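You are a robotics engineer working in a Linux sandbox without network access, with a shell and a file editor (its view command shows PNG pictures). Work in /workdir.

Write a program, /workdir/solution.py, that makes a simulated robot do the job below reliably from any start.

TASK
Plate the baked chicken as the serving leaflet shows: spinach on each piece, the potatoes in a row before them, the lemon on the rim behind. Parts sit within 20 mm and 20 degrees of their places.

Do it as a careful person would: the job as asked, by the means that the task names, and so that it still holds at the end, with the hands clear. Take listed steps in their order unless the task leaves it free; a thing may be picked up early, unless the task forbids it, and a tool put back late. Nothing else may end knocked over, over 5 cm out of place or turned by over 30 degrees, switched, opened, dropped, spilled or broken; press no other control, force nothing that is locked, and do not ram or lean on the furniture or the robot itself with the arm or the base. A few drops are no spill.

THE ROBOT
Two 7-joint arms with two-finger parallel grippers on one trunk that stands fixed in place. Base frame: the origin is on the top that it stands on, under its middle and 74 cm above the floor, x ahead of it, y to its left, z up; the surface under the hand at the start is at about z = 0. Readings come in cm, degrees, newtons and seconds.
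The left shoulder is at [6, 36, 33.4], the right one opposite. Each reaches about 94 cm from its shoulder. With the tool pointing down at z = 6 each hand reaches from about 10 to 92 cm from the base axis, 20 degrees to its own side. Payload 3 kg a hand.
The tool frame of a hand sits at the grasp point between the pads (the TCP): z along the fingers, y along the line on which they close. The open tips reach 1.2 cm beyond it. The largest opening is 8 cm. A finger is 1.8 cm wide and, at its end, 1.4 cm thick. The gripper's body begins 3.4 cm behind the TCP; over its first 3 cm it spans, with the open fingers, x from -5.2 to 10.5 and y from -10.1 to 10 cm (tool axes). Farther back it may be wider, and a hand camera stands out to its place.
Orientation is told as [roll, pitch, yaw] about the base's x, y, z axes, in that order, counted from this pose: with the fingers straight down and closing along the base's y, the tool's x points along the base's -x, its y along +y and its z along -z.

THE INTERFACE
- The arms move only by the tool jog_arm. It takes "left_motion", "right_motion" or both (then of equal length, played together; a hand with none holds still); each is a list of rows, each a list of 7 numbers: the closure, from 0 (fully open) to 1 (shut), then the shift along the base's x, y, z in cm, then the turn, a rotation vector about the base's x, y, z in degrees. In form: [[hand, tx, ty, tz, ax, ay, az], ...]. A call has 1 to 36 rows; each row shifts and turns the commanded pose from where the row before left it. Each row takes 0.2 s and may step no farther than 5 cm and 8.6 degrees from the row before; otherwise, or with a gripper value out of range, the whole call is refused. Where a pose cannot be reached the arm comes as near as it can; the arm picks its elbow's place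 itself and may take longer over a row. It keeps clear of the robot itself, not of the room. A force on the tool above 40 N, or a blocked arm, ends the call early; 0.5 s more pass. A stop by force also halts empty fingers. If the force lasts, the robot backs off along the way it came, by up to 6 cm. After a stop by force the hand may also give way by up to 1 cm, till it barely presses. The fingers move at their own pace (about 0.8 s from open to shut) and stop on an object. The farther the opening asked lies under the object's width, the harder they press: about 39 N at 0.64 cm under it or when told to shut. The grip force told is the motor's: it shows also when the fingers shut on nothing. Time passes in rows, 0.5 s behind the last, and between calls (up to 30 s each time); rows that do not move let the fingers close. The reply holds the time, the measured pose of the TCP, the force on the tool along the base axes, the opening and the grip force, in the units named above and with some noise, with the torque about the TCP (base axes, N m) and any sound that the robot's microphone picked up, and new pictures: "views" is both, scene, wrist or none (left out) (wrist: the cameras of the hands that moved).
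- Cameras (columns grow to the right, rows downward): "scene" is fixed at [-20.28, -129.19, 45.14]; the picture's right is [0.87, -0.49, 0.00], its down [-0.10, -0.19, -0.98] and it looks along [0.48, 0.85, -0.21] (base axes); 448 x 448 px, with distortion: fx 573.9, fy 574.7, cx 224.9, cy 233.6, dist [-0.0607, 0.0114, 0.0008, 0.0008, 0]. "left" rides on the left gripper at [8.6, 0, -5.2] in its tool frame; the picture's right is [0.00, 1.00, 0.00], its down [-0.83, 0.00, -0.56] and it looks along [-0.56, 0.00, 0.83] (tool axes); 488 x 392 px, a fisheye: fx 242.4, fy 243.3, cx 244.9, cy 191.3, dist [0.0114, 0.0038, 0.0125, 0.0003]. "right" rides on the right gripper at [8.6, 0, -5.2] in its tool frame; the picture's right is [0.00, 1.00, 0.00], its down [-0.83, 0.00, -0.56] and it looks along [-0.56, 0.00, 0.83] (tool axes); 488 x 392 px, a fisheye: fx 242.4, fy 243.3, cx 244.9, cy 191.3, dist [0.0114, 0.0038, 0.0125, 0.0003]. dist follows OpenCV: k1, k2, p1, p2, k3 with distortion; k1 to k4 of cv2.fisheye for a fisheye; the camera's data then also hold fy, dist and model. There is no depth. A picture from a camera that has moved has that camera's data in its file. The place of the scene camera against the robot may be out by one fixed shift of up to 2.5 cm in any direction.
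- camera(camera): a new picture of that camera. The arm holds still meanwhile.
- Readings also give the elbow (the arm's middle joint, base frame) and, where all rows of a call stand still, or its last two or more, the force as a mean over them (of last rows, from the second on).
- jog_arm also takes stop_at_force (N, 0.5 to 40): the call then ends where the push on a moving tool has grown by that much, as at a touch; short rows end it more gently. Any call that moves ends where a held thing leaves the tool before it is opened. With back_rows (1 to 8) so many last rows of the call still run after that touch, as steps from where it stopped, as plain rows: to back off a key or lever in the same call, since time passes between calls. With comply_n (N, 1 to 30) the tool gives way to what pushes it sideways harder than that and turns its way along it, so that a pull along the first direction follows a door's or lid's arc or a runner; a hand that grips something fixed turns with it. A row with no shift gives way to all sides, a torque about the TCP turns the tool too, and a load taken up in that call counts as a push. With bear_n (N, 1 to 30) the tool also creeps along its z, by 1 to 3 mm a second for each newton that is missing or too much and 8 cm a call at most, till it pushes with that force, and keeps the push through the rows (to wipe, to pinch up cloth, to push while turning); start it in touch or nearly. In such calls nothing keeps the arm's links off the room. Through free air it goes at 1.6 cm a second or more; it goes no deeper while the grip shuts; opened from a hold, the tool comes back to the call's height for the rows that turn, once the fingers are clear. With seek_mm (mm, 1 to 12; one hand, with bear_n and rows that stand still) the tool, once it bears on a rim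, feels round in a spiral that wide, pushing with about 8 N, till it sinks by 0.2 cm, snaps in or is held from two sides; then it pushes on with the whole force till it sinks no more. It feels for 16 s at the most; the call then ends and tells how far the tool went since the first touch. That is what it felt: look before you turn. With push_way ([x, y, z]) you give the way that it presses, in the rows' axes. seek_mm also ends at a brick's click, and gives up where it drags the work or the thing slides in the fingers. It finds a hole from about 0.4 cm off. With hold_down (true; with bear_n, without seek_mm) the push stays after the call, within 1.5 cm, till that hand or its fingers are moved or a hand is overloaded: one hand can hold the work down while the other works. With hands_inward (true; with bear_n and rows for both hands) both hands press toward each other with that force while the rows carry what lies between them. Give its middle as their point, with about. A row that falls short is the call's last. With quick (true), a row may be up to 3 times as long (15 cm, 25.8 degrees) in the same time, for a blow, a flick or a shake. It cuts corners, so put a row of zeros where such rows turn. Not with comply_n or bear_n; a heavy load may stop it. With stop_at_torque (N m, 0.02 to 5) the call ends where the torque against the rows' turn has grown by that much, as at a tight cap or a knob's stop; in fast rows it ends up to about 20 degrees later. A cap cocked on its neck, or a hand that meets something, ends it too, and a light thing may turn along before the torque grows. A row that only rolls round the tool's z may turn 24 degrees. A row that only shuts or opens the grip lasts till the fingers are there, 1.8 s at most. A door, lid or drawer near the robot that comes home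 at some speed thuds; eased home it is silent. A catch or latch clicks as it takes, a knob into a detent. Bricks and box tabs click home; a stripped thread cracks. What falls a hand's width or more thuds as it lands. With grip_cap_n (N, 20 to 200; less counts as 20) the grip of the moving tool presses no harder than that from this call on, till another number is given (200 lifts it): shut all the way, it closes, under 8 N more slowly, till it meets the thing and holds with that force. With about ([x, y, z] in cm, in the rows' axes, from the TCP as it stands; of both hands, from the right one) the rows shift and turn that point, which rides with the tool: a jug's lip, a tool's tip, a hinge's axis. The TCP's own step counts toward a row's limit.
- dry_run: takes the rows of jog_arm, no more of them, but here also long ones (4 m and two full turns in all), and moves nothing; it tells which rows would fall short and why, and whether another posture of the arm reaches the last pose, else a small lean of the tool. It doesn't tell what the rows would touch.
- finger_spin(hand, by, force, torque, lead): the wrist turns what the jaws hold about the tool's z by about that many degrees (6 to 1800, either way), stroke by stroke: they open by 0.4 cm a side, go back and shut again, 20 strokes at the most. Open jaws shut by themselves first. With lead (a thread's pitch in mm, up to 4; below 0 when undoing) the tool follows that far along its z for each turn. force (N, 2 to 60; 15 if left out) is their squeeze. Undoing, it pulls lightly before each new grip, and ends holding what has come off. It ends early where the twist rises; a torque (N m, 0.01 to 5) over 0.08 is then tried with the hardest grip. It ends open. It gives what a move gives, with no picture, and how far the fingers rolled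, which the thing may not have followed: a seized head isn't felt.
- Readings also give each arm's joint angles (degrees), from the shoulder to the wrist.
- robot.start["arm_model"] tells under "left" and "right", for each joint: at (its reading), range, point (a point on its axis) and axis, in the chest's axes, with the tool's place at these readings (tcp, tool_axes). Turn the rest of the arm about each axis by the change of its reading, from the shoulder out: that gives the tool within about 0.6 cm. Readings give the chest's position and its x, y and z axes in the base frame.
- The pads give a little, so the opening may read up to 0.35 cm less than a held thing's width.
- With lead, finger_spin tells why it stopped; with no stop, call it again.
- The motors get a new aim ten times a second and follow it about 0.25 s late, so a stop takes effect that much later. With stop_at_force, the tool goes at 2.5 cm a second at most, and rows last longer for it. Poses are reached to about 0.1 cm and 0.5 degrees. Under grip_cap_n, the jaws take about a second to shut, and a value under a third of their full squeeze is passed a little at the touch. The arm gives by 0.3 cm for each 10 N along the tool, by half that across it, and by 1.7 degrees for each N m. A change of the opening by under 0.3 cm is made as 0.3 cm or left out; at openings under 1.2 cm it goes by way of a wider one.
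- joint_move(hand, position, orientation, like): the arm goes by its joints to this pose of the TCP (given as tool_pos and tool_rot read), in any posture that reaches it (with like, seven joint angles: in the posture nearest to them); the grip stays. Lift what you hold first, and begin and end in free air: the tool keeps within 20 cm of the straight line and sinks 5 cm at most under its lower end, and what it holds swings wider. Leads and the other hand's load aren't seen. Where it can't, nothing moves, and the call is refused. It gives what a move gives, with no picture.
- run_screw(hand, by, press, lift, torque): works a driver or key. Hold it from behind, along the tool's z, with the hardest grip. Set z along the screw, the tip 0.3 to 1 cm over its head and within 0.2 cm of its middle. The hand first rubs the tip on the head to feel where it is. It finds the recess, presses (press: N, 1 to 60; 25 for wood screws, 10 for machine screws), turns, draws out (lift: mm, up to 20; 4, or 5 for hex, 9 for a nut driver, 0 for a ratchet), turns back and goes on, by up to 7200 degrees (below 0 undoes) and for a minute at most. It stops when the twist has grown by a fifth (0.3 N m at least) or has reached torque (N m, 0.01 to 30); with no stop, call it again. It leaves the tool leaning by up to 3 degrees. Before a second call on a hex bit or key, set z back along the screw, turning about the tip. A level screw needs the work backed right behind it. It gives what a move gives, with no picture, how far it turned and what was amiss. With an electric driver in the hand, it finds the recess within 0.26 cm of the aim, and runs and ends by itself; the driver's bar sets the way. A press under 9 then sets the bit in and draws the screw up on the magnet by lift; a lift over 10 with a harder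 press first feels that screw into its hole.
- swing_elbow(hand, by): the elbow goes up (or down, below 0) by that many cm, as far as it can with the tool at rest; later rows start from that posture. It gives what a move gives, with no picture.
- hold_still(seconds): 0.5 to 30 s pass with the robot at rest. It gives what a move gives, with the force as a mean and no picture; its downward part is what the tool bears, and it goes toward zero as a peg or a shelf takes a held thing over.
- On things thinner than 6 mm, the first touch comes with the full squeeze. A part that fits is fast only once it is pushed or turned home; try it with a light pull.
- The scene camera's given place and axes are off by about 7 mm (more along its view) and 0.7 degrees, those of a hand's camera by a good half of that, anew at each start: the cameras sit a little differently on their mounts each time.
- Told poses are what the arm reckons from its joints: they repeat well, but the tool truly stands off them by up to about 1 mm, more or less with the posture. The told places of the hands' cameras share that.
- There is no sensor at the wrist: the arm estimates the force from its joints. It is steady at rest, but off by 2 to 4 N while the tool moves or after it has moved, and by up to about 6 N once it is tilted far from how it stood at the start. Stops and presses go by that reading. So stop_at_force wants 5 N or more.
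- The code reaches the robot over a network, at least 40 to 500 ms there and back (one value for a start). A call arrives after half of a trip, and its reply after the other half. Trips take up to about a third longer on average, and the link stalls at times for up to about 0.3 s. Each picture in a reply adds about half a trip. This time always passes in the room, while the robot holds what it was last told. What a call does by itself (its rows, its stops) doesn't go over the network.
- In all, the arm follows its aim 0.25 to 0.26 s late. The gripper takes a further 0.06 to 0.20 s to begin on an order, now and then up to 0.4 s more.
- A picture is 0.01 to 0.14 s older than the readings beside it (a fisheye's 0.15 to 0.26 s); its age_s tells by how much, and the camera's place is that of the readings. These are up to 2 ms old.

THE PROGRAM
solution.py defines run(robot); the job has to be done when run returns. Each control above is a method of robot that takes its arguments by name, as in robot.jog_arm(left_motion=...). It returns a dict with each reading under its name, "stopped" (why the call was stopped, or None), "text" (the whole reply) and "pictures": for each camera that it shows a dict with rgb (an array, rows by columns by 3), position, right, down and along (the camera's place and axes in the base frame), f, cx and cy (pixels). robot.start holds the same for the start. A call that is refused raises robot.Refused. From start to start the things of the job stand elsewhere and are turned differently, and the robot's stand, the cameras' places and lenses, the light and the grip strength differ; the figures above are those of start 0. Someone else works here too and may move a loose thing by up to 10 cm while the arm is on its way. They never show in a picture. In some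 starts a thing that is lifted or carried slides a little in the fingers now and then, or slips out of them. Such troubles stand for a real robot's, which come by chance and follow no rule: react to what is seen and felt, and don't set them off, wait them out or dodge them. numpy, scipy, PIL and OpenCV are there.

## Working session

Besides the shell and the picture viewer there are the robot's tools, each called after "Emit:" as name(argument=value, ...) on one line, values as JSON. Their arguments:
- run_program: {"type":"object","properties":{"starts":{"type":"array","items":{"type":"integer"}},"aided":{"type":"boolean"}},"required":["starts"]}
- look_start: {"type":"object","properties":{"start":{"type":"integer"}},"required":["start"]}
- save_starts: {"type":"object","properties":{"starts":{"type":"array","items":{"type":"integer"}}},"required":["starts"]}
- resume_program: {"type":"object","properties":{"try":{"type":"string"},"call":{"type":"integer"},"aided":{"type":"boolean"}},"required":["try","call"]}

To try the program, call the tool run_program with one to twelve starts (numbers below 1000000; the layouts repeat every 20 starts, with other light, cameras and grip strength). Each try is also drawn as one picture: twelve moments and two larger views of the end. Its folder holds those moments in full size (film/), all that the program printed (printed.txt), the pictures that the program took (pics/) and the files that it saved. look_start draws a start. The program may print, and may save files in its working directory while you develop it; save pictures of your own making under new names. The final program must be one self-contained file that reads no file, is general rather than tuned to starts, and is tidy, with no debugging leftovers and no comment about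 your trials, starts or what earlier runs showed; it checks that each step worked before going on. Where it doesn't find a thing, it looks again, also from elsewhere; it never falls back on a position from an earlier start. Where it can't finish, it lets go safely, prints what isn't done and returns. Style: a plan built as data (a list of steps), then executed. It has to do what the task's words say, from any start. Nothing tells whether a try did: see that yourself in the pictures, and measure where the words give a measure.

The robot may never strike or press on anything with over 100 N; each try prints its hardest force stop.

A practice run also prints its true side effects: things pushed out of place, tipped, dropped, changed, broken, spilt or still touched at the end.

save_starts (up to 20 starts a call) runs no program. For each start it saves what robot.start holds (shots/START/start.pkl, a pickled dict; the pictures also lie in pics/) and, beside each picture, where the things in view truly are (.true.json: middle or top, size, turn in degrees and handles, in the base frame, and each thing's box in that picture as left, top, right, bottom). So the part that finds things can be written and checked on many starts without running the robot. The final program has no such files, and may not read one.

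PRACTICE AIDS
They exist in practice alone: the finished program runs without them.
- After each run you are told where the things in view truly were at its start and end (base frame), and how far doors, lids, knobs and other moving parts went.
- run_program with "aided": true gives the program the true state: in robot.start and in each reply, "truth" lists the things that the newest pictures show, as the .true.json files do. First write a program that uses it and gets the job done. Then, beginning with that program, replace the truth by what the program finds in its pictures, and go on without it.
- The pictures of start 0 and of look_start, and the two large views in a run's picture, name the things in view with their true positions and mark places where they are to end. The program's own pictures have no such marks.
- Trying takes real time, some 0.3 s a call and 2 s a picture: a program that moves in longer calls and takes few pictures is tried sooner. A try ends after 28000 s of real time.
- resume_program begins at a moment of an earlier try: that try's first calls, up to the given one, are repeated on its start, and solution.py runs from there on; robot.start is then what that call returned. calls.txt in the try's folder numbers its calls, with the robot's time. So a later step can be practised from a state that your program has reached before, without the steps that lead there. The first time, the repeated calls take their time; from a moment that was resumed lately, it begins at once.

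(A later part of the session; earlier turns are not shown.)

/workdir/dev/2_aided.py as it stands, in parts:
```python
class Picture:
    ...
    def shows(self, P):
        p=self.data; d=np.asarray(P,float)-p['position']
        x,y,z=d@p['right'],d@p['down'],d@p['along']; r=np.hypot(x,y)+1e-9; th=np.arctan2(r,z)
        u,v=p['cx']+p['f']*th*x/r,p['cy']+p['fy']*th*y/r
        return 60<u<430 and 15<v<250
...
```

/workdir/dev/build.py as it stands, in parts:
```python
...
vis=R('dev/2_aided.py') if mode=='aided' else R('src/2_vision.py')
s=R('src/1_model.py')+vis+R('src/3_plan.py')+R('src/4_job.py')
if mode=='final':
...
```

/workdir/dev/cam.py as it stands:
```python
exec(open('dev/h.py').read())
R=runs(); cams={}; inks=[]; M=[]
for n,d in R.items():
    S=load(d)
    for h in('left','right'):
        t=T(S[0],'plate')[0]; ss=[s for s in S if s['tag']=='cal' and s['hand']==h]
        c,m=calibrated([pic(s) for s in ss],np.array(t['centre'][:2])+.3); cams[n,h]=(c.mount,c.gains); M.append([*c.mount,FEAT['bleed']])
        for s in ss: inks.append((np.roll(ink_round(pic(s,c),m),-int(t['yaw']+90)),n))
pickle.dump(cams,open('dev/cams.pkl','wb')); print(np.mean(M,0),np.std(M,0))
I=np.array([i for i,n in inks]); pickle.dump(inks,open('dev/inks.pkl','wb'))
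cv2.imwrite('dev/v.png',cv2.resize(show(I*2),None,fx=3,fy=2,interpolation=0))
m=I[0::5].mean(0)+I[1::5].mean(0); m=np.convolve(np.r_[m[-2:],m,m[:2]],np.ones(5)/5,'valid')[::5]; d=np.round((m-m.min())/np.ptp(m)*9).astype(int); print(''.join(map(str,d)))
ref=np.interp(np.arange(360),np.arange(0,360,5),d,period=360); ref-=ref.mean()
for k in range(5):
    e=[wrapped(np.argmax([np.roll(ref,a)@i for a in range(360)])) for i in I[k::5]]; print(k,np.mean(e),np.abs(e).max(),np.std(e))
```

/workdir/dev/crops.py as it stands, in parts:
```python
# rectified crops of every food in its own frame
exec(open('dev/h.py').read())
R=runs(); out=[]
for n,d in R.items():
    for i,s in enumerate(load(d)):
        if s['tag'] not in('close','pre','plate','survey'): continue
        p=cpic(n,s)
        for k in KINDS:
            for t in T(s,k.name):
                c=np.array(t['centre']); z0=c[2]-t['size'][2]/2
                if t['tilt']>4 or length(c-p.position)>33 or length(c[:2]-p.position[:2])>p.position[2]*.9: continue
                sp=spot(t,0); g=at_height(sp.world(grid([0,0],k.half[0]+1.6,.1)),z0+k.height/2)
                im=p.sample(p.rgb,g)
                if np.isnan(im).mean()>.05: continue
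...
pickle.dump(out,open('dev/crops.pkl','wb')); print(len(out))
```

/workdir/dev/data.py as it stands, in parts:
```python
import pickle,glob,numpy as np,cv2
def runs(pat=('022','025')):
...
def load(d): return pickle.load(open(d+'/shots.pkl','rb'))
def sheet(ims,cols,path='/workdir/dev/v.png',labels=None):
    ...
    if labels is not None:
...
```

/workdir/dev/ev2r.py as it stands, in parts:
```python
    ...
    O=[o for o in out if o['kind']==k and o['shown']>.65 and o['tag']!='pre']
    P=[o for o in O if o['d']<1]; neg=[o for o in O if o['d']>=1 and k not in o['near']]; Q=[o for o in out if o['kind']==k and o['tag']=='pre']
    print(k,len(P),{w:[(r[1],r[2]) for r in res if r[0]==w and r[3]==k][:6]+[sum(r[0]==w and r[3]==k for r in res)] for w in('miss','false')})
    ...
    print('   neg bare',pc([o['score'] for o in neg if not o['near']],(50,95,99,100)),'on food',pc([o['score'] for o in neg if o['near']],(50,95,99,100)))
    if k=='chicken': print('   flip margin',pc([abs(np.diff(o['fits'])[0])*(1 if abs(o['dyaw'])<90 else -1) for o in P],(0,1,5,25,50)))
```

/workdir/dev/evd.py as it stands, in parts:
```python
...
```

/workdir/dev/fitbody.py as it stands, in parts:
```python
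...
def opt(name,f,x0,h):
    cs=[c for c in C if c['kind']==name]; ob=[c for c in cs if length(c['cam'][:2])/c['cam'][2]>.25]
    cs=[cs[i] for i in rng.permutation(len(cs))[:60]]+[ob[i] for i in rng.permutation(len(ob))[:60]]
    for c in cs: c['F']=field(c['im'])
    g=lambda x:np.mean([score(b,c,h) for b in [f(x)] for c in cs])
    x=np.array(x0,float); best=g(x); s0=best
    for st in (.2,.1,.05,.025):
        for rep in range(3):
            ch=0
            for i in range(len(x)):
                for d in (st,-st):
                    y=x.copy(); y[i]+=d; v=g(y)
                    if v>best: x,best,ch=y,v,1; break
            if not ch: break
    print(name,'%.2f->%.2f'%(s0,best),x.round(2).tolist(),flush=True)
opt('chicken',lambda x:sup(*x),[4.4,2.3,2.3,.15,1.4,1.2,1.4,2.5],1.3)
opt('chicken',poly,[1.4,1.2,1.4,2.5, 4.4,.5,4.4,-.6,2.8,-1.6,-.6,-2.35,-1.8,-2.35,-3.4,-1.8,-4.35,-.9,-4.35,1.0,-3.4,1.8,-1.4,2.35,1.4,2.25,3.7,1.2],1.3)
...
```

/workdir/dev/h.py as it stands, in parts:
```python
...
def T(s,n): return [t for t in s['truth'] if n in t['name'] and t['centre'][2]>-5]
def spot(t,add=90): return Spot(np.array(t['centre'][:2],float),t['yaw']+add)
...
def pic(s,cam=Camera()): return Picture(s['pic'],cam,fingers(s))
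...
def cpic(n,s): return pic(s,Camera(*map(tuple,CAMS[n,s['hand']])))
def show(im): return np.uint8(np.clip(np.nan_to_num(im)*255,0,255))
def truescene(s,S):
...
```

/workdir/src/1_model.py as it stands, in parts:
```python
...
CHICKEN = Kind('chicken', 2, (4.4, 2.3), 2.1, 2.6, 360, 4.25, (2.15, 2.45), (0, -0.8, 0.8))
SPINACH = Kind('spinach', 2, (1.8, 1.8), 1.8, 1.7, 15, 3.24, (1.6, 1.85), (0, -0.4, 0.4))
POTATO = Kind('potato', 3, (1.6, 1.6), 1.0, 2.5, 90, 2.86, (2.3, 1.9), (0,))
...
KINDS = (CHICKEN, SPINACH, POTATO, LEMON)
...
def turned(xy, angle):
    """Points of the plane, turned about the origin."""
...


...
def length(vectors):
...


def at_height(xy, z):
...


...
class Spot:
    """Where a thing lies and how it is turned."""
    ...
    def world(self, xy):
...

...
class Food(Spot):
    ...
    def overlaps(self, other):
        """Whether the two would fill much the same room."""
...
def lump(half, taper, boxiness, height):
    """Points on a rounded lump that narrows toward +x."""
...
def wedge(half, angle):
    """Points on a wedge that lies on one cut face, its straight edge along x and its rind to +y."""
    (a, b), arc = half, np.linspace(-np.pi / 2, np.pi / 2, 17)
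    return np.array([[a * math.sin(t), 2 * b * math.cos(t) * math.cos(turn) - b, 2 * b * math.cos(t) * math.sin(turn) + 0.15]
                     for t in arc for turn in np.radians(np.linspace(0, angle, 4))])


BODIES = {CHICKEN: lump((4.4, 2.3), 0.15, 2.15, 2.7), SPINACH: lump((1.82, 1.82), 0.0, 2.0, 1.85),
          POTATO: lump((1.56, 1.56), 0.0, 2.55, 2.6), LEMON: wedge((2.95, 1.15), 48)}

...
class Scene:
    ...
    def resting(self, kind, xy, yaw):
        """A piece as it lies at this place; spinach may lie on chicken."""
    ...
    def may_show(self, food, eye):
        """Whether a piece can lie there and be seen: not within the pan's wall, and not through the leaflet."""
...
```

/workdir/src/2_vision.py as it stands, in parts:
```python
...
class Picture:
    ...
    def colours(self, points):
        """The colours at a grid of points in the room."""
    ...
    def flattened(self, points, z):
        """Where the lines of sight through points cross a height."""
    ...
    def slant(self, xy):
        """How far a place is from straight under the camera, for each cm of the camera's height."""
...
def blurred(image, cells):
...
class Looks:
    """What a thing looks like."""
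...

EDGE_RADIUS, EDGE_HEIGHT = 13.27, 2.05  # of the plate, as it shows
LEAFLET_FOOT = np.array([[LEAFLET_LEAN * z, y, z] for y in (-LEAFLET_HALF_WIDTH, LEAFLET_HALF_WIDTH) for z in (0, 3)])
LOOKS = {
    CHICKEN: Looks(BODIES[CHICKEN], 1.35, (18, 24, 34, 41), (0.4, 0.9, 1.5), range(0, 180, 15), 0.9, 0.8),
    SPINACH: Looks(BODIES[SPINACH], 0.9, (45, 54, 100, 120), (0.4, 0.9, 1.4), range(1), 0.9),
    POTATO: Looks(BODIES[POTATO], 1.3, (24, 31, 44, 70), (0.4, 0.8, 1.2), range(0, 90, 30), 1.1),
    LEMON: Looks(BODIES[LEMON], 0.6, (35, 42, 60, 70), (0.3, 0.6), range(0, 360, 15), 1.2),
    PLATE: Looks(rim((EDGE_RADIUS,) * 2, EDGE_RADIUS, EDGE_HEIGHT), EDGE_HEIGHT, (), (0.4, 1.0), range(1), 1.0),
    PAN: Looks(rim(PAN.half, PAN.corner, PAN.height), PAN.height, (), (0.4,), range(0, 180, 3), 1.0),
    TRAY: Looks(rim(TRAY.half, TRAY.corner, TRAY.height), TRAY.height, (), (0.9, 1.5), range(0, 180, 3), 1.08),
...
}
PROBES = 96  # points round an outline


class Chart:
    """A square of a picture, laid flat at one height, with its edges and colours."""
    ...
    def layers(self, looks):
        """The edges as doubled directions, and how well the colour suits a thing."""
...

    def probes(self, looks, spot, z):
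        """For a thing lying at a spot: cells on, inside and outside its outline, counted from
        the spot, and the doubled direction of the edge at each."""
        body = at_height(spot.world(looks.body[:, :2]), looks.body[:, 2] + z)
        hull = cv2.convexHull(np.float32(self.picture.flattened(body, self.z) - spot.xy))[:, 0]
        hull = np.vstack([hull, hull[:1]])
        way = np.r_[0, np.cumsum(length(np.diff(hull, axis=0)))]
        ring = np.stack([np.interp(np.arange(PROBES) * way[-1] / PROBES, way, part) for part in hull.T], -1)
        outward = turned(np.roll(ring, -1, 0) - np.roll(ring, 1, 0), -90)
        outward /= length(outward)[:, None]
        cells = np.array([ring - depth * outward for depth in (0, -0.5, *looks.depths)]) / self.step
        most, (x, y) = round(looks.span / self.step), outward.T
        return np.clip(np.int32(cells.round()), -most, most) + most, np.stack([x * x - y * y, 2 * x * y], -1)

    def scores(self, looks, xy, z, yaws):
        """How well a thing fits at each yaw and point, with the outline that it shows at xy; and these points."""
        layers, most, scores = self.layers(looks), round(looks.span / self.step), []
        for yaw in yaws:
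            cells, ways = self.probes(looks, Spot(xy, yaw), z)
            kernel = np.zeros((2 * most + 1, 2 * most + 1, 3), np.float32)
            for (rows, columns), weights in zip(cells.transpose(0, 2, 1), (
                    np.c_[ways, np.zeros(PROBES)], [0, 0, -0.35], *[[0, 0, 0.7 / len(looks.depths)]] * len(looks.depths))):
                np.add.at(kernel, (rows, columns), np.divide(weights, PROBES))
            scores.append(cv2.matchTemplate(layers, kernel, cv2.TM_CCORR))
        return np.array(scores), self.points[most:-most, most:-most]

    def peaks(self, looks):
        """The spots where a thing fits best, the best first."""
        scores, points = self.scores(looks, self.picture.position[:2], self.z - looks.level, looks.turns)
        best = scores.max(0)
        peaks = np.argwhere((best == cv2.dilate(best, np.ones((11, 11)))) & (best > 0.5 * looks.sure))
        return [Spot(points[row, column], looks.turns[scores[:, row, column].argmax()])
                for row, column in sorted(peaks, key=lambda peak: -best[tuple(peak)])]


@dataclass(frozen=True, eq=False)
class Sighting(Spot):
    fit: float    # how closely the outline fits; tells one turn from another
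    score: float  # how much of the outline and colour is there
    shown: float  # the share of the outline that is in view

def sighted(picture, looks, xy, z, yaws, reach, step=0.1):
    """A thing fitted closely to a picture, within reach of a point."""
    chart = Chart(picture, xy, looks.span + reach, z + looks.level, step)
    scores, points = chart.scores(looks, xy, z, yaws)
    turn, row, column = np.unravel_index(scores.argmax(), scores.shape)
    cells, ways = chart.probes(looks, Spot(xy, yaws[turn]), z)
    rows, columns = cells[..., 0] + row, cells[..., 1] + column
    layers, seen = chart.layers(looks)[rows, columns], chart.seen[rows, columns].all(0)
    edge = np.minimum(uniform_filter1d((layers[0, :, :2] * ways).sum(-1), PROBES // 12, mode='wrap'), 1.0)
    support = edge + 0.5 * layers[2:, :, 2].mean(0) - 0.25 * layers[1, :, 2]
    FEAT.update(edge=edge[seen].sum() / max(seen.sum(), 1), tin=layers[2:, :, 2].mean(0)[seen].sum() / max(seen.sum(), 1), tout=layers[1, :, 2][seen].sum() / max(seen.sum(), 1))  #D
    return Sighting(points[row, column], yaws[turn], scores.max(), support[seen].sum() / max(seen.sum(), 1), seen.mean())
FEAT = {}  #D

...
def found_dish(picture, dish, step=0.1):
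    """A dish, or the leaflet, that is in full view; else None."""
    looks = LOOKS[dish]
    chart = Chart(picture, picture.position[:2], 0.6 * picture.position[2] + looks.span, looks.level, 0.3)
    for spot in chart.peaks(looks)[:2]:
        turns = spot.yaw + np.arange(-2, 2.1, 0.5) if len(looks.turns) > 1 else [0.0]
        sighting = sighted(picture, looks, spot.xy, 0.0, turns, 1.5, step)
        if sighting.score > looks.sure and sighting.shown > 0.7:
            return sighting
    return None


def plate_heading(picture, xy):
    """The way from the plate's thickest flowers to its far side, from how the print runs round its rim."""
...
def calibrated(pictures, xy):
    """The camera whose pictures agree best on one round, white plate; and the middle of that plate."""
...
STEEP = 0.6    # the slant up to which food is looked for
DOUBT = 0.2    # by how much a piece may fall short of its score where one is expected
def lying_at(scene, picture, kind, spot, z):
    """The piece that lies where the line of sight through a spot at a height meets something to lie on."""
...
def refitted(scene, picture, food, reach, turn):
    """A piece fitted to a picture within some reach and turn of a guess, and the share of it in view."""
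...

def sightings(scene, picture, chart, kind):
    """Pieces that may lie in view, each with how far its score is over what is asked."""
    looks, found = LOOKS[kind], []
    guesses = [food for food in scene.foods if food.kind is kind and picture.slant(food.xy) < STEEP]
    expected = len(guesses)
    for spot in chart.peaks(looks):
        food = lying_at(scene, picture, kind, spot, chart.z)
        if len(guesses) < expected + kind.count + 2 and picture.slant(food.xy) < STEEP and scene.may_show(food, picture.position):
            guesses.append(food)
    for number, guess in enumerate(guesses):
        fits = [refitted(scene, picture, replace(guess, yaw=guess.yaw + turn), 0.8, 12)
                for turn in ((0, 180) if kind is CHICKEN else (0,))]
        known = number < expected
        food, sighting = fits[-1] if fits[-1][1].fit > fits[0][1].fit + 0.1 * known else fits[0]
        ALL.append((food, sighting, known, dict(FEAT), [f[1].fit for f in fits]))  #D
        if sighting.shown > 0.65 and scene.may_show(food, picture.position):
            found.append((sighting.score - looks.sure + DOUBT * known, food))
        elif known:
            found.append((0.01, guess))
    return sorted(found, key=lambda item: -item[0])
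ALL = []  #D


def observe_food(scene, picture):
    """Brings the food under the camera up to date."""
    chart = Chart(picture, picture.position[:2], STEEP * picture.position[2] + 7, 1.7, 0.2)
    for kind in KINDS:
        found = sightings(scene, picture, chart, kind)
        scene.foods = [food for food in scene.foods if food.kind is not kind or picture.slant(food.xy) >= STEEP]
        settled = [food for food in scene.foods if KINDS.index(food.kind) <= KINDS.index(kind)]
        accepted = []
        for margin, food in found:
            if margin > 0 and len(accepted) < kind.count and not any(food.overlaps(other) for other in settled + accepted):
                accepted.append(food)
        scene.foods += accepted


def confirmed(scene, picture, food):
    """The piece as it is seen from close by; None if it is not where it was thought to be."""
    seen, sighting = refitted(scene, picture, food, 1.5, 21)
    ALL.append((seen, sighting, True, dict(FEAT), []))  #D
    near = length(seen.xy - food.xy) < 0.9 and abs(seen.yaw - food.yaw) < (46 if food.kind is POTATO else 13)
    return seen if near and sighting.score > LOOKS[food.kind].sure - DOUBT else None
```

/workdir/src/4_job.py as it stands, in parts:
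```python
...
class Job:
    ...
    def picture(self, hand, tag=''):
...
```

View /workdir/dev/v.png

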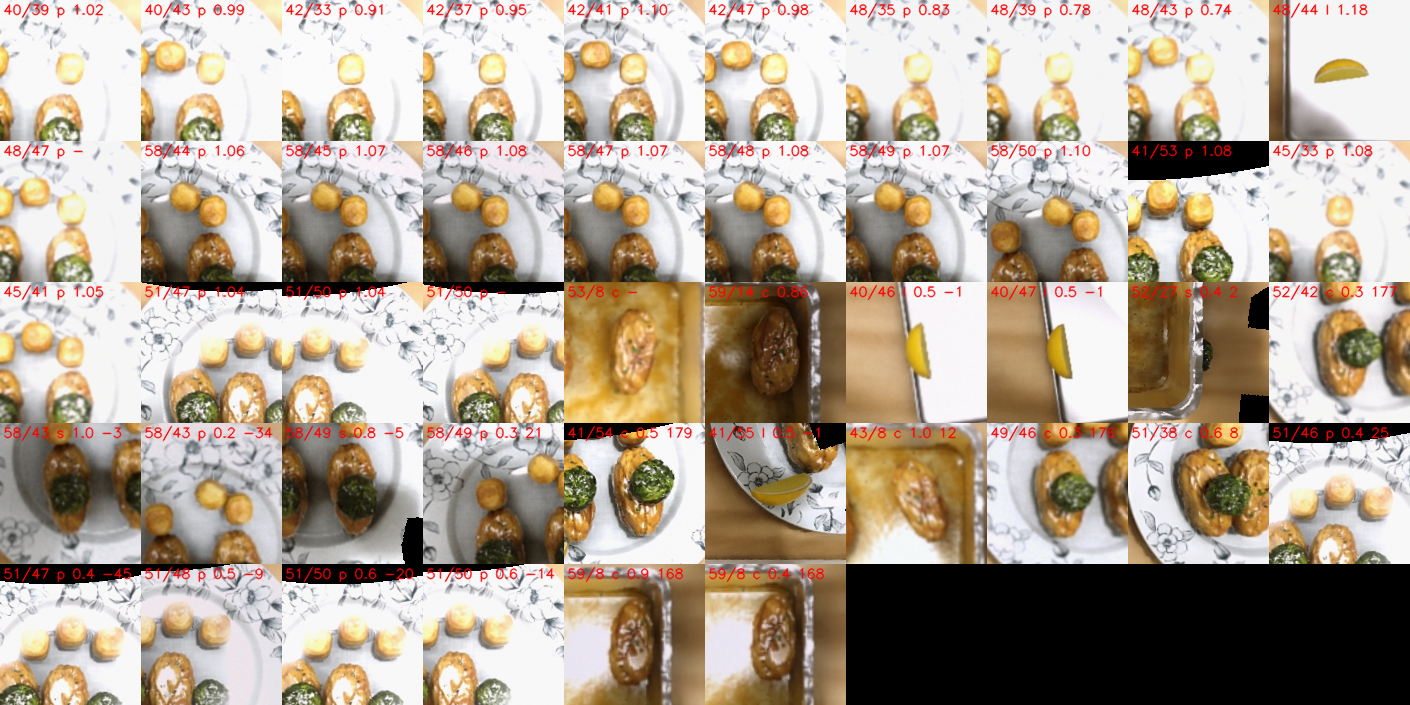

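```bash
cd /workdir; sed -i 's/13.27, 2.05/13.27, 2.15/' src/2_vision.py; export OMP_NUM_THREADS=1 OPENBLAS_NUM_THREADS=1; python3 dev/cam.py | head -1; sed -i 's/p.sample(p.rgb,g)/p.colours(g)/' dev/crops.py; python3 dev/crops.py; python3 - <<'E'
s=open('dev/fitbody.py').read()
s=s[:s.index("opt('chicken',lambda")]
s=s.replace("[:60]]+[ob","[:80]]+[ob").replace("len(ob))[:60]","len(ob))[:160]")
s+='''
opt('chicken',lambda x:lump(x[:2],x[2],x[3],x[4])+[x[5],x[6],x[7]],[4.4,2.3,.15,2.15,2.6,0,0,0],1.3)
opt('potato',lambda x:lump((x[0],x[0]),0,x[1],x[2])+[0,0,x[3]],[1.55,2.55,2.5,0],1.25)
opt('spinach',lambda x:lump((x[0],x[0]),0,2,x[1])+[0,0,x[2]],[1.8,1.7,0],.85)
opt('lemon',lambda x:wedge(x[:2],x[2]*50)+[0,x[4],x[3]-.15],[2.95,1.15,1,0,0],.95)
'''
exec(s)
E
```

```text
1735
chicken 0.97->1.04 [4.4, 2.3, 0.15, 2.15, 2.5, 0.0, -0.08, -0.05]
potato 1.25->1.37 [1.55, 2.58, 2.25, -0.05]
spinach 1.01->1.08 [1.83, 2.0, -0.33]
lemon 1.67->1.69 [2.95, 1.15, 0.92, 0.0, -0.02]Traceback (most recent call last):
  File "/workdir/dev/cam.py", line 8, in <module>
    for s in ss: inks.append((np.roll(ink_round(pic(s,c),m),-int(t['yaw']+90)),n))
                                      ^^^^^^^^^
NameError: name 'ink_round' is not defined
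```

```bash
cd /workdir; export OMP_NUM_THREADS=1 OPENBLAS_NUM_THREADS=1; cat > dev/cam.py <<'E'
exec(open('dev/h.py').read())
R=runs(); cams={}; M=[]; H=[]
for n,d in R.items():
    S=load(d)
    for h in('left','right'):
        t=T(S[0],'plate')[0]; ss=[s for s in S if s['tag']=='cal' and s['hand']==h]
        c,m=calibrated([pic(s) for s in ss],np.array(t['centre'][:2])+.3); cams[n,h]=(c.mount,c.gains); M.append([*c.mount,FEAT['bleed']])
        H.append(plate_heading(pic(ss[0],c),m)-t['yaw']-90)
pickle.dump(cams,open('dev/cams.pkl','wb')); print(np.mean(M,0),np.std(M,0),np.abs(H).max())
E
python3 - <<'E'
s=open('src/2_vision.py').read()
s=s.replace('13.27, 2.15','13.27, 2.2')
s=s.replace("for depth in (0, -0.5, *looks.depths)]) / self.step","for depth in (0, BLOOM, -0.5, *looks.depths)]) / self.step")
s=s.replace("PROBES = 96  # points round an outline","PROBES = 96   # points round an outline\nBLOOM = 0.18  # how far glare may eat into an outline")
s=s.replace('''            for (rows, columns), weights in zip(cells.transpose(0, 2, 1), (
                    np.c_[ways, np.zeros(PROBES)], [0, 0, -0.35], *[[0, 0, 0.7 / len(looks.depths)]] * len(looks.depths))):
                np.add.at(kernel, (rows, columns), np.divide(weights, PROBES))
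            scores.append(cv2.matchTemplate(layers, kernel, cv2.TM_CCORR))
''','''            np.add.at(kernel[..., :2], tuple(cells[0].T), ways)
            np.add.at(kernel[..., 2], tuple(cells[2].T), -0.35)
            np.add.at(kernel[..., 2], tuple(cells[3:].T), 0.7 / len(looks.depths))
            scores.append(cv2.matchTemplate(layers, kernel / PROBES, cv2.TM_CCORR))
''')
a=s.index("    edge = np.minimum(uniform"); b=s.index("    return Sighting(")
s=s[:a]+'''    edge = uniform_filter1d((layers[:2, :, :2] * ways).sum(-1), PROBES // 12, mode='wrap').max(0)
    support = np.minimum(edge, 1.0) + 0.5 * layers[3:, :, 2].mean(0) - 0.25 * layers[2, :, 2]
    FEAT.update(edge=np.minimum(edge, 1)[seen].sum() / max(seen.sum(), 1), tin=layers[3:, :, 2].mean(0)[seen].sum() / max(seen.sum(), 1), tout=layers[2, :, 2][seen].sum() / max(seen.sum(), 1))  #D
'''+s[b:]
s=s.replace('''"""For a thing lying at a spot: cells on, inside and outside its outline, counted from
        the spot, and the doubled direction of the edge at each."""''','''"""For a thing lying at a spot: rings of cells on its outline, just inside, outside and
        farther inside it, and the doubled direction of the outline at each."""''')
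s=s.replace("Looks(BODIES[CHICKEN], 1.35","Looks(BODIES[CHICKEN], 1.3").replace("Looks(BODIES[SPINACH], 0.9","Looks(BODIES[SPINACH], 0.85").replace("Looks(BODIES[POTATO], 1.3","Looks(BODIES[POTATO], 1.25")
open('src/2_vision.py','w').write(s)
s=open('src/1_model.py').read()
s=s.replace("2.15, 2.7), SPINACH: lump((1.82, 1.82), 0.0, 2.0, 1.85)","2.15, 2.6), SPINACH: lump((1.82, 1.82), 0.0, 2.0, 1.7)").replace("lump((1.56, 1.56), 0.0, 2.55, 2.6)","lump((1.55, 1.55), 0.0, 2.55, 2.45)").replace("math.sin(turn) + 0.15]","math.sin(turn) + 0.1]")
open('src/1_model.py','w').write(s)
E
python3 dev/cam.py; python3 dev/evd.py; time (python3 dev/ev2.py 0 & python3 dev/ev2.py 1; wait); python3 dev/ev2r.py; python3 dev/ev2s.py
```

```text
[-0.03  0.04 -0.18  0.13 -0.18 -0.    0.1 ] [0.23 0.25 0.44 0.28 0.31 0.31 0.12] 1.0
(0, 'plate') found 19 wrong 0 [] t 0.02 mean [-0.15 -0.11  0.  ] max [0.6 0.6 0. ] score 1.1 1.46
(1, 'plate') found 0 wrong 0 [] t 0.07
(1, 'leaf') found 20 wrong 0 [] t 0.44 mean [0.02 0.01 0.07] max [0.15 0.66 0.5 ] score 0.87 0.91
(7, 'plate') found 7 wrong 0 [] t 0.04 mean [-0.02 -0.13  0.  ] max [0.12 0.22 0.  ] score 1.36 1.47
(7, 'pan') found 0 wrong 0 [] t 0.79
(7, 'tray') found 20 wrong 0 [] t 0.55 mean [ 0.   -0.15  0.05] max [0.26 0.4  1.  ] score 1.39 1.46
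(8, 'plate') found 1 wrong 0 [] t 0.05 mean [-0.03  0.04  0.  ] max [0.03 0.04 0.  ] score 1.45 1.45
(8, 'pan') found 20 wrong 0 [] t 0.62 mean [ 0.01 -0.01  0.  ] max [0.18 0.18 1.  ] score 1.31 1.46
(8, 'tray') found 0 wrong 0 [] t 0.68
216 1.0173307988378737
243 0.998667319615682
chicken 458 {'miss': [(59, 14), (59, 18), 2], 'false': [(53, 46), (53, 48), (59, 14), (59, 18), 4]}
   top d [0.11 0.19 0.39 0.97] dyaw [  1.     2.     8.01 179.  ] score [0.88 1.03 1.09 1.27] shown [0.89 1.  ]
   pre d [0.14 0.22 0.38 0.45] dyaw [1. 2. 4. 4.] score [1.07 1.09 1.11 1.23] shown [1. 1.]
   neg bare [0.53 0.72 0.8  0.92] on food [0.57 0.72 0.78 0.81]
   flip margin [-0.07  0.01  0.12  0.3   0.43]
spinach 396 {'miss': [(45, 41), 1], 'false': [(42, 7), (46, 30), (48, 7), (52, 7), (52, 7), (58, 7), 13]}
   top d [0.1  0.19 0.29 0.96] dyaw [4. 7. 7. 7.] score [0.87 1.06 1.24 1.37] shown [0.78 1.  ]
   pre d [0.14 0.22 0.32 0.32] dyaw [2. 2. 2. 2.] score [0.28 0.58 1.17 1.34] shown [1. 1.]
   neg bare [0.44 0.65 0.8  0.96] on food [0.62 0.95 1.19 1.29]
potato 412 {'miss': [(42, 7), (46, 30), (48, 7), (48, 35), (48, 39), (48, 43), 18], 'false': [0]}
   top d [0.12 0.2  0.3  0.35] dyaw [ 3.    7.   18.34 25.  ] score [0.99 1.19 1.28 1.49] shown [0.73 1.  ]
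   pre d [0.1  0.22 0.33 0.36] dyaw [ 3.    7.   14.52 17.  ] score [1.23 1.25 1.3  1.4 ] shown [1. 1.]
   neg bare [0.68 0.9  0.96 1.06] on food [0.82 1.03 1.08 1.13]
lemon 177 {'miss': [0], 'false': [0]}
   top d [0.1  0.2  0.39 0.52] dyaw [1.   2.   3.24 4.  ] score [1.27 1.28 1.37 1.49] shown [0.7 1. ]
   pre d [0.12 0.22 0.41 0.51] dyaw [1. 2. 2. 2.] score [1.34 1.35 1.39 1.46] shown [1. 1.]
   neg bare [0.54 0.84 0.9  0.98] on food [0.7  0.84 0.87 0.9 ]
('chicken', 'close') 105 hand frame [-0.05 -0.04] [0.11 0.08] food frame [-0.05 -0.05]
('chicken', 'pre') 50 hand frame [-0.04 -0.09] [0.11 0.06] food frame [-0.03 -0.08]
('chicken', 'wide') 351 hand frame [ 0.01 -0.06] [0.08 0.07] food frame [ 0.01 -0.06]
('lemon', 'close') 114 hand frame [-0.01 -0.05] [0.09 0.09] food frame [0.02 0.01]
('lemon', 'pre') 54 hand frame [-0.09  0.01] [0.08 0.11] food frame [ 0.06 -0.02]
('lemon', 'wide') 63 hand frame [-0.03 -0.08] [0.08 0.09] food frame [ 0.03 -0.  ]
('potato', 'close') 166 hand frame [-0.02  0.02] [0.08 0.1 ] food frame [-0.03 -0.02]
('potato', 'pre') 63 hand frame [-0.07  0.01] [0.11 0.07] food frame [-0.03 -0.07]
('potato', 'wide') 246 hand frame [-0.06 -0.03] [0.08 0.09] food frame [-0.04 -0.04]
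('spinach', 'close') 127 hand frame [-0.01 -0.02] [0.08 0.07] food frame [-0.01 -0.01]
('spinach', 'pre') 46 hand frame [-0.02 -0.03] [0.12 0.08] food frame [-0.03 -0.01]
('spinach', 'wide') 266 hand frame [-0.01 -0.02] [0.09 0.09] food frame [-0.04 -0.03]
real	4m3.296s
user	7m38.511s
sys	0m2.011s
```

```bash
cd /workdir; export OMP_NUM_THREADS=1; python3 - <<'E'
exec(open('dev/h.py').read())
R=runs(); ims=[];lab=[]
for n,i in ((59,14),(59,8),(41,14),(53,46),(43,14),(50,14)):
    S=load(R[n]); s=S[i]; p=cpic(n,s); sc=truescene(s,S); sc.foods=[]; ALL.clear(); observe_food(sc,p)
    print(n,i,[(t['centre'][:2],t['yaw']) for t in T(s,'chicken')])
    for f,sg,k,ft,fits in ALL:
        if f.kind is CHICKEN: print('   ',f.xy,f.yaw,'%.2f'%sg.score,np.array(fits),np.array(list(ft.values()))[:3])
    t=max(T(s,'chicken'),key=lambda t:abs(t['centre'][1]-p.position[1])) if n!=53 else None
    xy=np.array(t['centre'][:2]) if t else [f for f in sc.foods if f.kind is CHICKEN][-1].xy
    if t:
        f,sg=refitted(sc,p,sc.resting(CHICKEN,xy,t['yaw']),.3,3); print('   truth fit',f.xy,f.yaw,'%.2f %.2f'%(sg.fit,sg.score),np.array(list(FEAT.values()))[:3])
    ch=Chart(p,xy,7,1.7,.1); L=ch.layers(LOOKS[CHICKEN])
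    ims+=[cv2.resize(x,None,fx=2,fy=2) for x in (show(p.colours(at_height(ch.points,1.7))*1.5),show(np.dstack([length(L[...,:2])/2]*3)),show(np.dstack([L[...,2]]*3)))]
sheet(ims,6)
E
```

```text
59 14 [([30.2, 28.9], 174.0), ([32.3, 17.3], 7.0)]
    [32.14 17.23] 9 1.17 [1.69 1.44] [0.87 0.77 0.44]
    [28.1  29.65] 153 0.90 [1.05 1.01] [0.52 0.88 0.63]
    [30.62 29.75] 24 0.88 [1.06 1.04] [0.6  0.93 0.67]
    [30.72 16.93] 189 0.73 [0.86 0.94] [0.5  0.7  0.48]
   truth fit [30.  28.9] 174.0 1.33 1.07 [0.82 0.91 0.81]
59 8 [([30.2, 28.9], 174.0), ([32.3, 17.3], 7.0)]
    [29.25 29.11] 342 1.06 [1.32 1.32] [0.72 0.94 0.56]
    [32.18 17.34] 9 1.13 [1.52 1.44] [0.72 0.74 0.3 ]
    [29.76 29.01] 342 1.16 [1.51 1.55] [0.84 0.95 0.59]
    [33.28 29.41] 18 0.92 [1.23 1.18] [0.6  0.81 0.4 ]
   truth fit [32.2 17.3] 7.0 1.51 1.16 [0.86 0.74 0.29]
41 14 [([32.3, 25.7], -7.0), ([32.9, 15.0], 178.0)]
    [32.86 14.9 ] 177 1.12 [1.44 1.32] [0.81 0.85 0.56]
    [32.16 25.61] -9 1.18 [1.48 1.18] [0.64 0.97 0.57]
    [27.81 29.96] 3 0.69 [0.93 0.85] [0.47 0.54 0.51]
    [30.84 24.4 ] 123 0.84 [0.93 0.88] [0.47 0.86 0.54]
   truth fit [32.9 15.1] 181.0 1.47 1.14 [0.83 0.86 0.49]
53 46 [([37.1, 10.7], 6.0), ([37.8, 3.9], 6.0)]
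    [38.21 -8.07] 189 0.65 [0.79 0.91] [0.51 0.4  0.26]
    [33.7  -8.18] -3 0.92 [0.76 0.72] [0.55 0.5  0.18]
    [40.26 -7.87] 171 0.58 [0.78 0.78] [0.46 0.4  0.25]
    [41.95 -3.5 ] 27 0.56 [0.73 0.73] [0.54 0.   0.45]
43 14 [([25.6, 26.6], 24.0), ([27.3, 17.3], 7.0)]
    [27.23 17.24] 9 1.11 [1.53 1.36] [0.82 0.82 0.46]
    [22.89 29.97] 3 0.76 [0.99 0.83] [0.39 0.71 0.62]
    [25.52 26.43] 21 1.07 [1.25 1.06] [0.71 0.89 0.66]
    [20.57 27.74] 93 0.65 [0.82 0.8 ] [0.46 0.63 0.48]
   truth fit [25.5 26.5] 21.0 1.25 1.11 [0.83 0.89 0.63]
50 14 [([26.8, 33.9], 179.0), ([27.3, 27.3], 7.0)]
    [27.3  27.15] 9 1.23 [1.64 1.33] [0.85 0.87 0.55]
    [22.76 40.28] 12 0.79 [0.89 0.79] [0.46 0.5  0.47]
    [22.52 18.01] 15 0.62 [0.78 0.6 ] [0.39 0.41 0.26]
    [26.8  33.92] 180 1.07 [1.11 1.28] [0.75 0.9  0.52]
   truth fit [26.9 33.9] 182.0 1.27 1.05 [0.72 0.9  0.52]
```

View /workdir/dev/v.png

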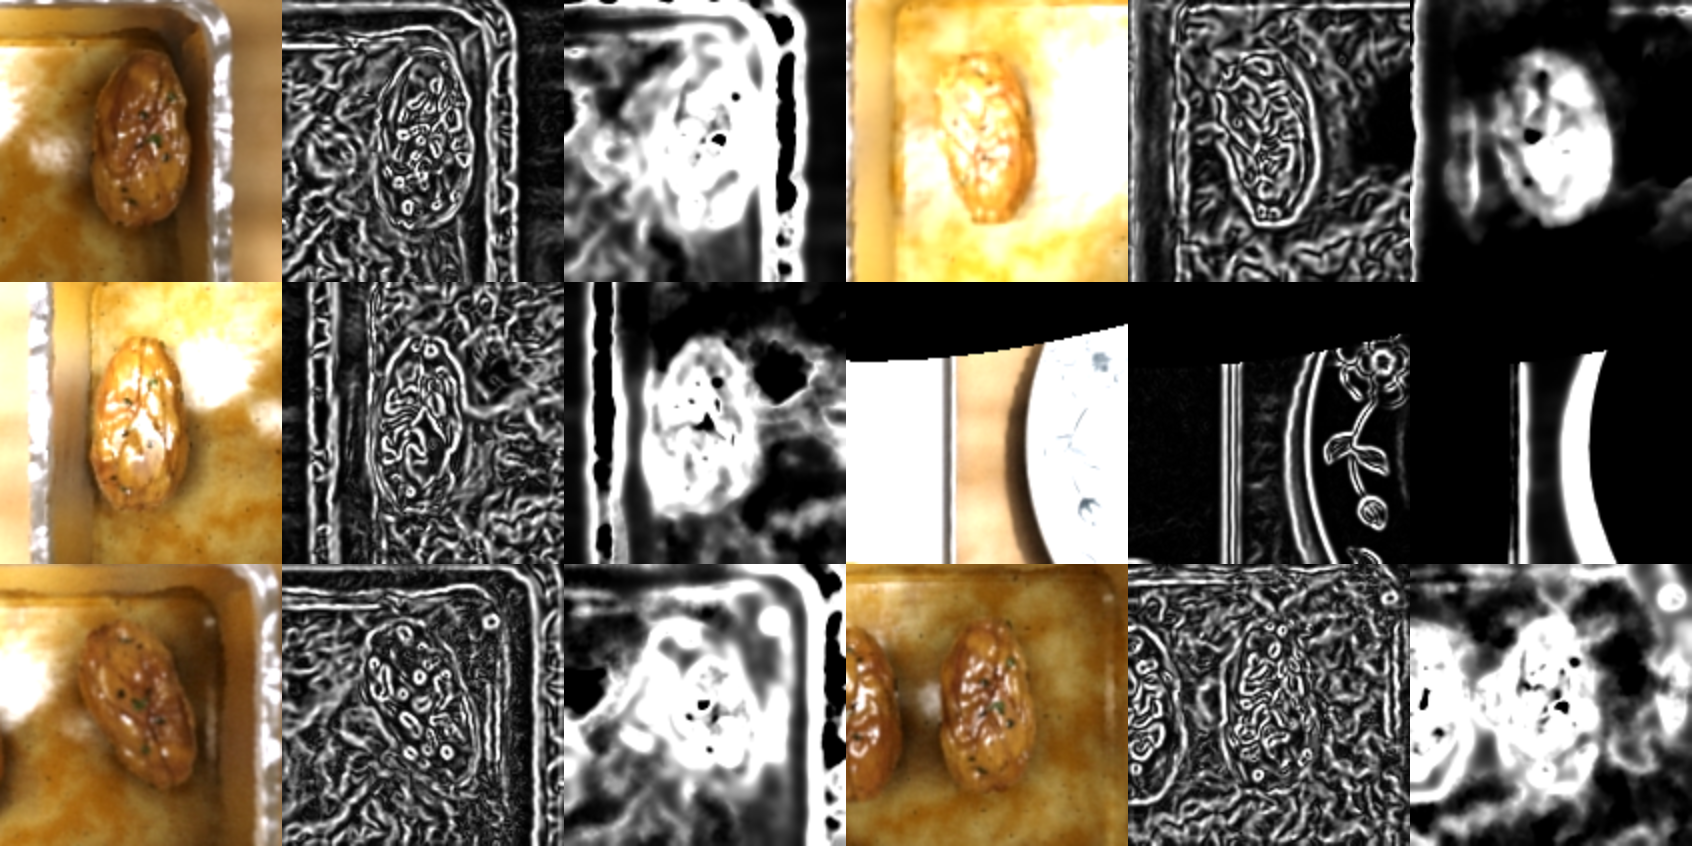

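```bash
cd /workdir; export OMP_NUM_THREADS=1 OPENBLAS_NUM_THREADS=1; python3 - <<'E'
s=open('src/2_vision.py').read()
a=s.index('    def probes('); b=s.index('FEAT = {}')
s=s[:a]+'''    def probes(self, looks, spot, z):
        """For a thing lying at a spot: rings of points, counted from the spot, on its outline, just
        inside, outside and farther inside it; and the doubled direction of the outline at each."""
        body = at_height(spot.world(looks.body[:, :2]), looks.body[:, 2] + z)
        hull = cv2.convexHull(np.float32(self.picture.flattened(body, self.z) - spot.xy))[:, 0]
        hull = np.vstack([hull, hull[:1]])
        way = np.r_[0, np.cumsum(length(np.diff(hull, axis=0)))]
        ring = np.stack([np.interp(np.arange(PROBES) * way[-1] / PROBES, way, part) for part in hull.T], -1)
        outward = turned(np.roll(ring, -1, 0) - np.roll(ring, 1, 0), -90)
        outward /= length(outward)[:, None]
        rings = np.array([ring - depth * outward for depth in (0, BLOOM, -0.5, *looks.depths)])
        x, y = outward.T
        return np.clip(rings, -looks.span, looks.span), np.stack([x * x - y * y, 2 * x * y], -1)

    def scores(self, looks, xy, z, yaws, stride=1):
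        """How well a thing fits at each yaw and point, with the outline that it shows at xy; and these points."""
        layers, step = self.layers(looks), self.step * stride
        if stride > 1:
            layers = np.ascontiguousarray(blurred(layers, stride / 2)[::stride, ::stride])
        most, scores = round(looks.span / step), []
        for yaw in yaws:
            rings, ways = self.probes(looks, Spot(xy, yaw), z)
            cells = np.int32(np.round(rings / step)) + most
            kernel = np.zeros((2 * most + 1, 2 * most + 1, 3), np.float32)
            np.add.at(kernel[..., :2], tuple(cells[0].T), ways)
            np.add.at(kernel[..., 2], tuple(cells[2].T), -0.35)
            np.add.at(kernel[..., 2], tuple(cells[3:].T), 0.7 / len(looks.depths))
            scores.append(cv2.matchTemplate(layers, kernel / PROBES, cv2.TM_CCORR))
        return np.array(scores), self.points[::stride, ::stride][most:-most, most:-most]

    def peaks(self, looks):
        """The spots where a thing fits best, the best first."""
        scores, points = self.scores(looks, self.picture.position[:2], self.z - looks.level, looks.turns, 2)
        best = scores.max(0)
        peaks = np.argwhere((best == cv2.dilate(best, np.ones((9, 9)))) & (best > 0.6 * looks.sure))
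        return [Spot(points[row, column], looks.turns[scores[:, row, column].argmax()])
                for row, column in sorted(peaks, key=lambda peak: -best[tuple(peak)])]


@dataclass(frozen=True, eq=False)
class Sighting(Spot):
    fit: float    # how closely the outline fits; tells one place and turn from another
    score: float  # how much of the outline and colour is there
    shown: float  # the share of the outline that is in view


def sighted(picture, looks, xy, z, yaws, reach, step=0.1):
    """A thing fitted closely to a picture, within reach of a point."""
    chart = Chart(picture, xy, looks.span + reach, z + looks.level, step)
    scores, points = chart.scores(looks, xy, z, yaws)
    turn, row, column = np.unravel_index(scores.argmax(), scores.shape)
    rings, ways = chart.probes(looks, Spot(xy, yaws[turn]), z)
    cells = tuple(np.moveaxis(np.int32(np.round((points[row, column] + rings - chart.points[0, 0]) / step)), -1, 0))
    layers, seen = chart.layers(looks)[cells], chart.seen[cells].all(0)
    edge = uniform_filter1d((layers[:2, :, :2] * ways).sum(-1), PROBES // 12, mode='wrap').max(0)
    edge, inside, outside = (values[seen].sum() / max(seen.sum(), 1)
                             for values in (np.minimum(edge, 1), layers[3:, :, 2].mean(0), layers[2, :, 2]))
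    score = edge * min(inside / 0.3, 1) + 0.5 * inside - 0.25 * outside
    FEAT.update(edge=edge, tin=inside, tout=outside)  #D
    return Sighting(points[row, column], yaws[turn], scores.max(), score, seen.mean())
'''+s[b:]
s=s.replace("looks.span, looks.level, 0.3)","looks.span, looks.level, 0.16)")
s=s.replace("range(0, 180, 15), 0.9, 0.8)","range(0, 360, 10), 0.98, 0.8)").replace("range(1), 0.9),\n    POTATO","range(1), 1.0),\n    POTATO").replace("range(0, 90, 30), 1.1)","range(0, 90, 30), 1.12)")
s=s.replace("(), (0.4, 1.0), range(1), 1.0)","(), (0.4, 1.0), range(1), 0.9)")
a=s.index('def sightings('); b=s.index('def confirmed(')
s=s[:a]+'''def sightings(scene, picture, chart, kind):
    """The pieces of a kind that show under the camera, the surest first. One that is expected is
    taken on less evidence, and stays as it was if too little of its place shows."""
    looks, eye = LOOKS[kind], picture.position
    expected = [food for food in scene.foods if food.kind is kind and picture.slant(food.xy) < STEEP]
    peaks = (lying_at(scene, picture, kind, spot, chart.z) for spot in chart.peaks(looks))
    fresh = (food for food in peaks if picture.slant(food.xy) < STEEP and scene.may_show(food, eye))
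    guesses, found = expected + list(itertools.islice(fresh, kind.count + 2)), []
    if kind is CHICKEN:
        guesses += [replace(food, yaw=food.yaw + 180) for food in guesses[len(expected):]]
    for guess in guesses:
        known = guess in expected
        food, sighting = refitted(scene, picture, guess, 0.8, 12)
        ALL.append((food, sighting, known, dict(FEAT), []))  #D
        if sighting.shown < 0.65:
            found += [(0.0, guess)] * known
        elif sighting.score > looks.sure - DOUBT * known and scene.may_show(food, eye):
            found.append((sighting.fit + 0.1 * known, food))
    return [food for _, food in sorted(found, key=lambda item: -item[0])]
ALL = []  #D


def observe_food(scene, picture):
    """Brings the food under the camera up to date."""
    chart = Chart(picture, picture.position[:2], STEEP * picture.position[2] + 7, 1.7, 0.11)
    for kind in KINDS:
        found, taken = sightings(scene, picture, chart, kind), []
        scene.foods = [food for food in scene.foods if food.kind is not kind or picture.slant(food.xy) >= STEEP]
        settled = [food for food in scene.foods if KINDS.index(food.kind) < KINDS.index(kind)]
        for food in found:
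            if len(taken) < kind.count and not any(food.overlaps(other) for other in settled + taken):
                taken.append(food)
        scene.foods = [food for food in scene.foods
                       if food.kind is not kind or not any(food.overlaps(other) for other in taken)] + taken


'''+s[b:]
open('src/2_vision.py','w').write(s)
s=open('dev/ev2r.py').read()
s=s[:s.index("    if k=='chicken'")]
s=s.replace("P=[o for o in O if o['d']<1];","P=list({(o['n'],o['i'],o['j']):o for o in sorted(O,key=lambda o:o['fit']) if o['d']<1}.values());")
open('dev/ev2r.py','w').write(s)
E
python3 dev/evd.py | grep -v "found 0"; time (python3 dev/ev2.py 0 & python3 dev/ev2.py 1; wait); python3 dev/ev2r.py
```

```text
(0, 'plate') found 20 wrong 0 [] t 0.04 mean [-0.16 -0.12  0.  ] max [0.64 0.54 0.  ] score 1.0 1.46
(1, 'leaf') found 20 wrong 0 [] t 0.44 mean [0.   0.01 0.05] max [0.17 0.42 0.5 ] score 0.86 0.91
(7, 'plate') found 7 wrong 0 [] t 0.04 mean [ 0.01 -0.13  0.  ] max [0.12 0.15 0.  ] score 1.38 1.48
(7, 'tray') found 20 wrong 0 [] t 0.51 mean [-0.01 -0.21  0.  ] max [0.38 0.42 1.  ] score 1.41 1.45
(8, 'plate') found 1 wrong 0 [] t 0.03 mean [-0.03  0.06  0.  ] max [0.03 0.06 0.  ] score 1.43 1.43
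(8, 'pan') found 20 wrong 0 [] t 0.58 mean [ 0.03 -0.04 -0.05] max [0.16 0.16 1.  ] score 1.23 1.45
216 0.8775121315761849
243 0.8331245286965075
chicken 457 {'miss': [0], 'false': [0]}
   top d [0.11 0.19 0.27 0.73] dyaw [  1.   3.   3. 167.] score [0.94 1.04 1.11 1.27] shown [0.89 1.  ]
   pre d [0.14 0.22 0.38 0.45] dyaw [1. 2. 4. 4.] score [1.07 1.09 1.11 1.23] shown [1. 1.]
   neg bare [0.52 0.72 0.8  0.91] on food [0.56 0.72 0.78 0.82]
spinach 392 {'miss': [0], 'false': [0]}
   top d [0.11 0.19 0.25 0.29] dyaw [4. 7. 7. 7.] score [1.06 1.1  1.25 1.37] shown [0.78 1.  ]
   pre d [0.14 0.22 0.32 0.32] dyaw [2. 2. 2. 2.] score [0.15 0.51 1.17 1.34] shown [1. 1.]
   neg bare [0.65 0.87 0.93 0.95] on food [0.   1.   1.2  1.29]
potato 414 {'miss': [(48, 35), (48, 39), (48, 43), (48, 47), (51, 50), 5], 'false': [0]}
   top d [0.11 0.21 0.29 0.39] dyaw [ 2.  7. 13. 30.] score [0.89 1.06 1.27 1.49] shown [0.73 1.  ]
   pre d [0.1  0.22 0.33 0.36] dyaw [ 3.    7.   14.52 17.  ] score [1.23 1.25 1.3  1.4 ] shown [1. 1.]
   neg bare [0.7  0.9  0.96 1.02] on food [0.86 1.04 1.08 1.14]
lemon 177 {'miss': [0], 'false': [0]}
   top d [0.11 0.2  0.39 0.57] dyaw [1. 2. 4. 7.] score [1.27 1.31 1.37 1.49] shown [0.71 1.  ]
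   pre d [0.12 0.22 0.41 0.51] dyaw [1. 2. 2. 2.] score [1.34 1.35 1.39 1.46] shown [1. 1.]
   neg bare [0.75 0.9  0.93 0.97] on food [0.74 0.85 0.88 0.9 ]
real	3m23.079s
user	6m27.336s
sys	0m3.064s
```

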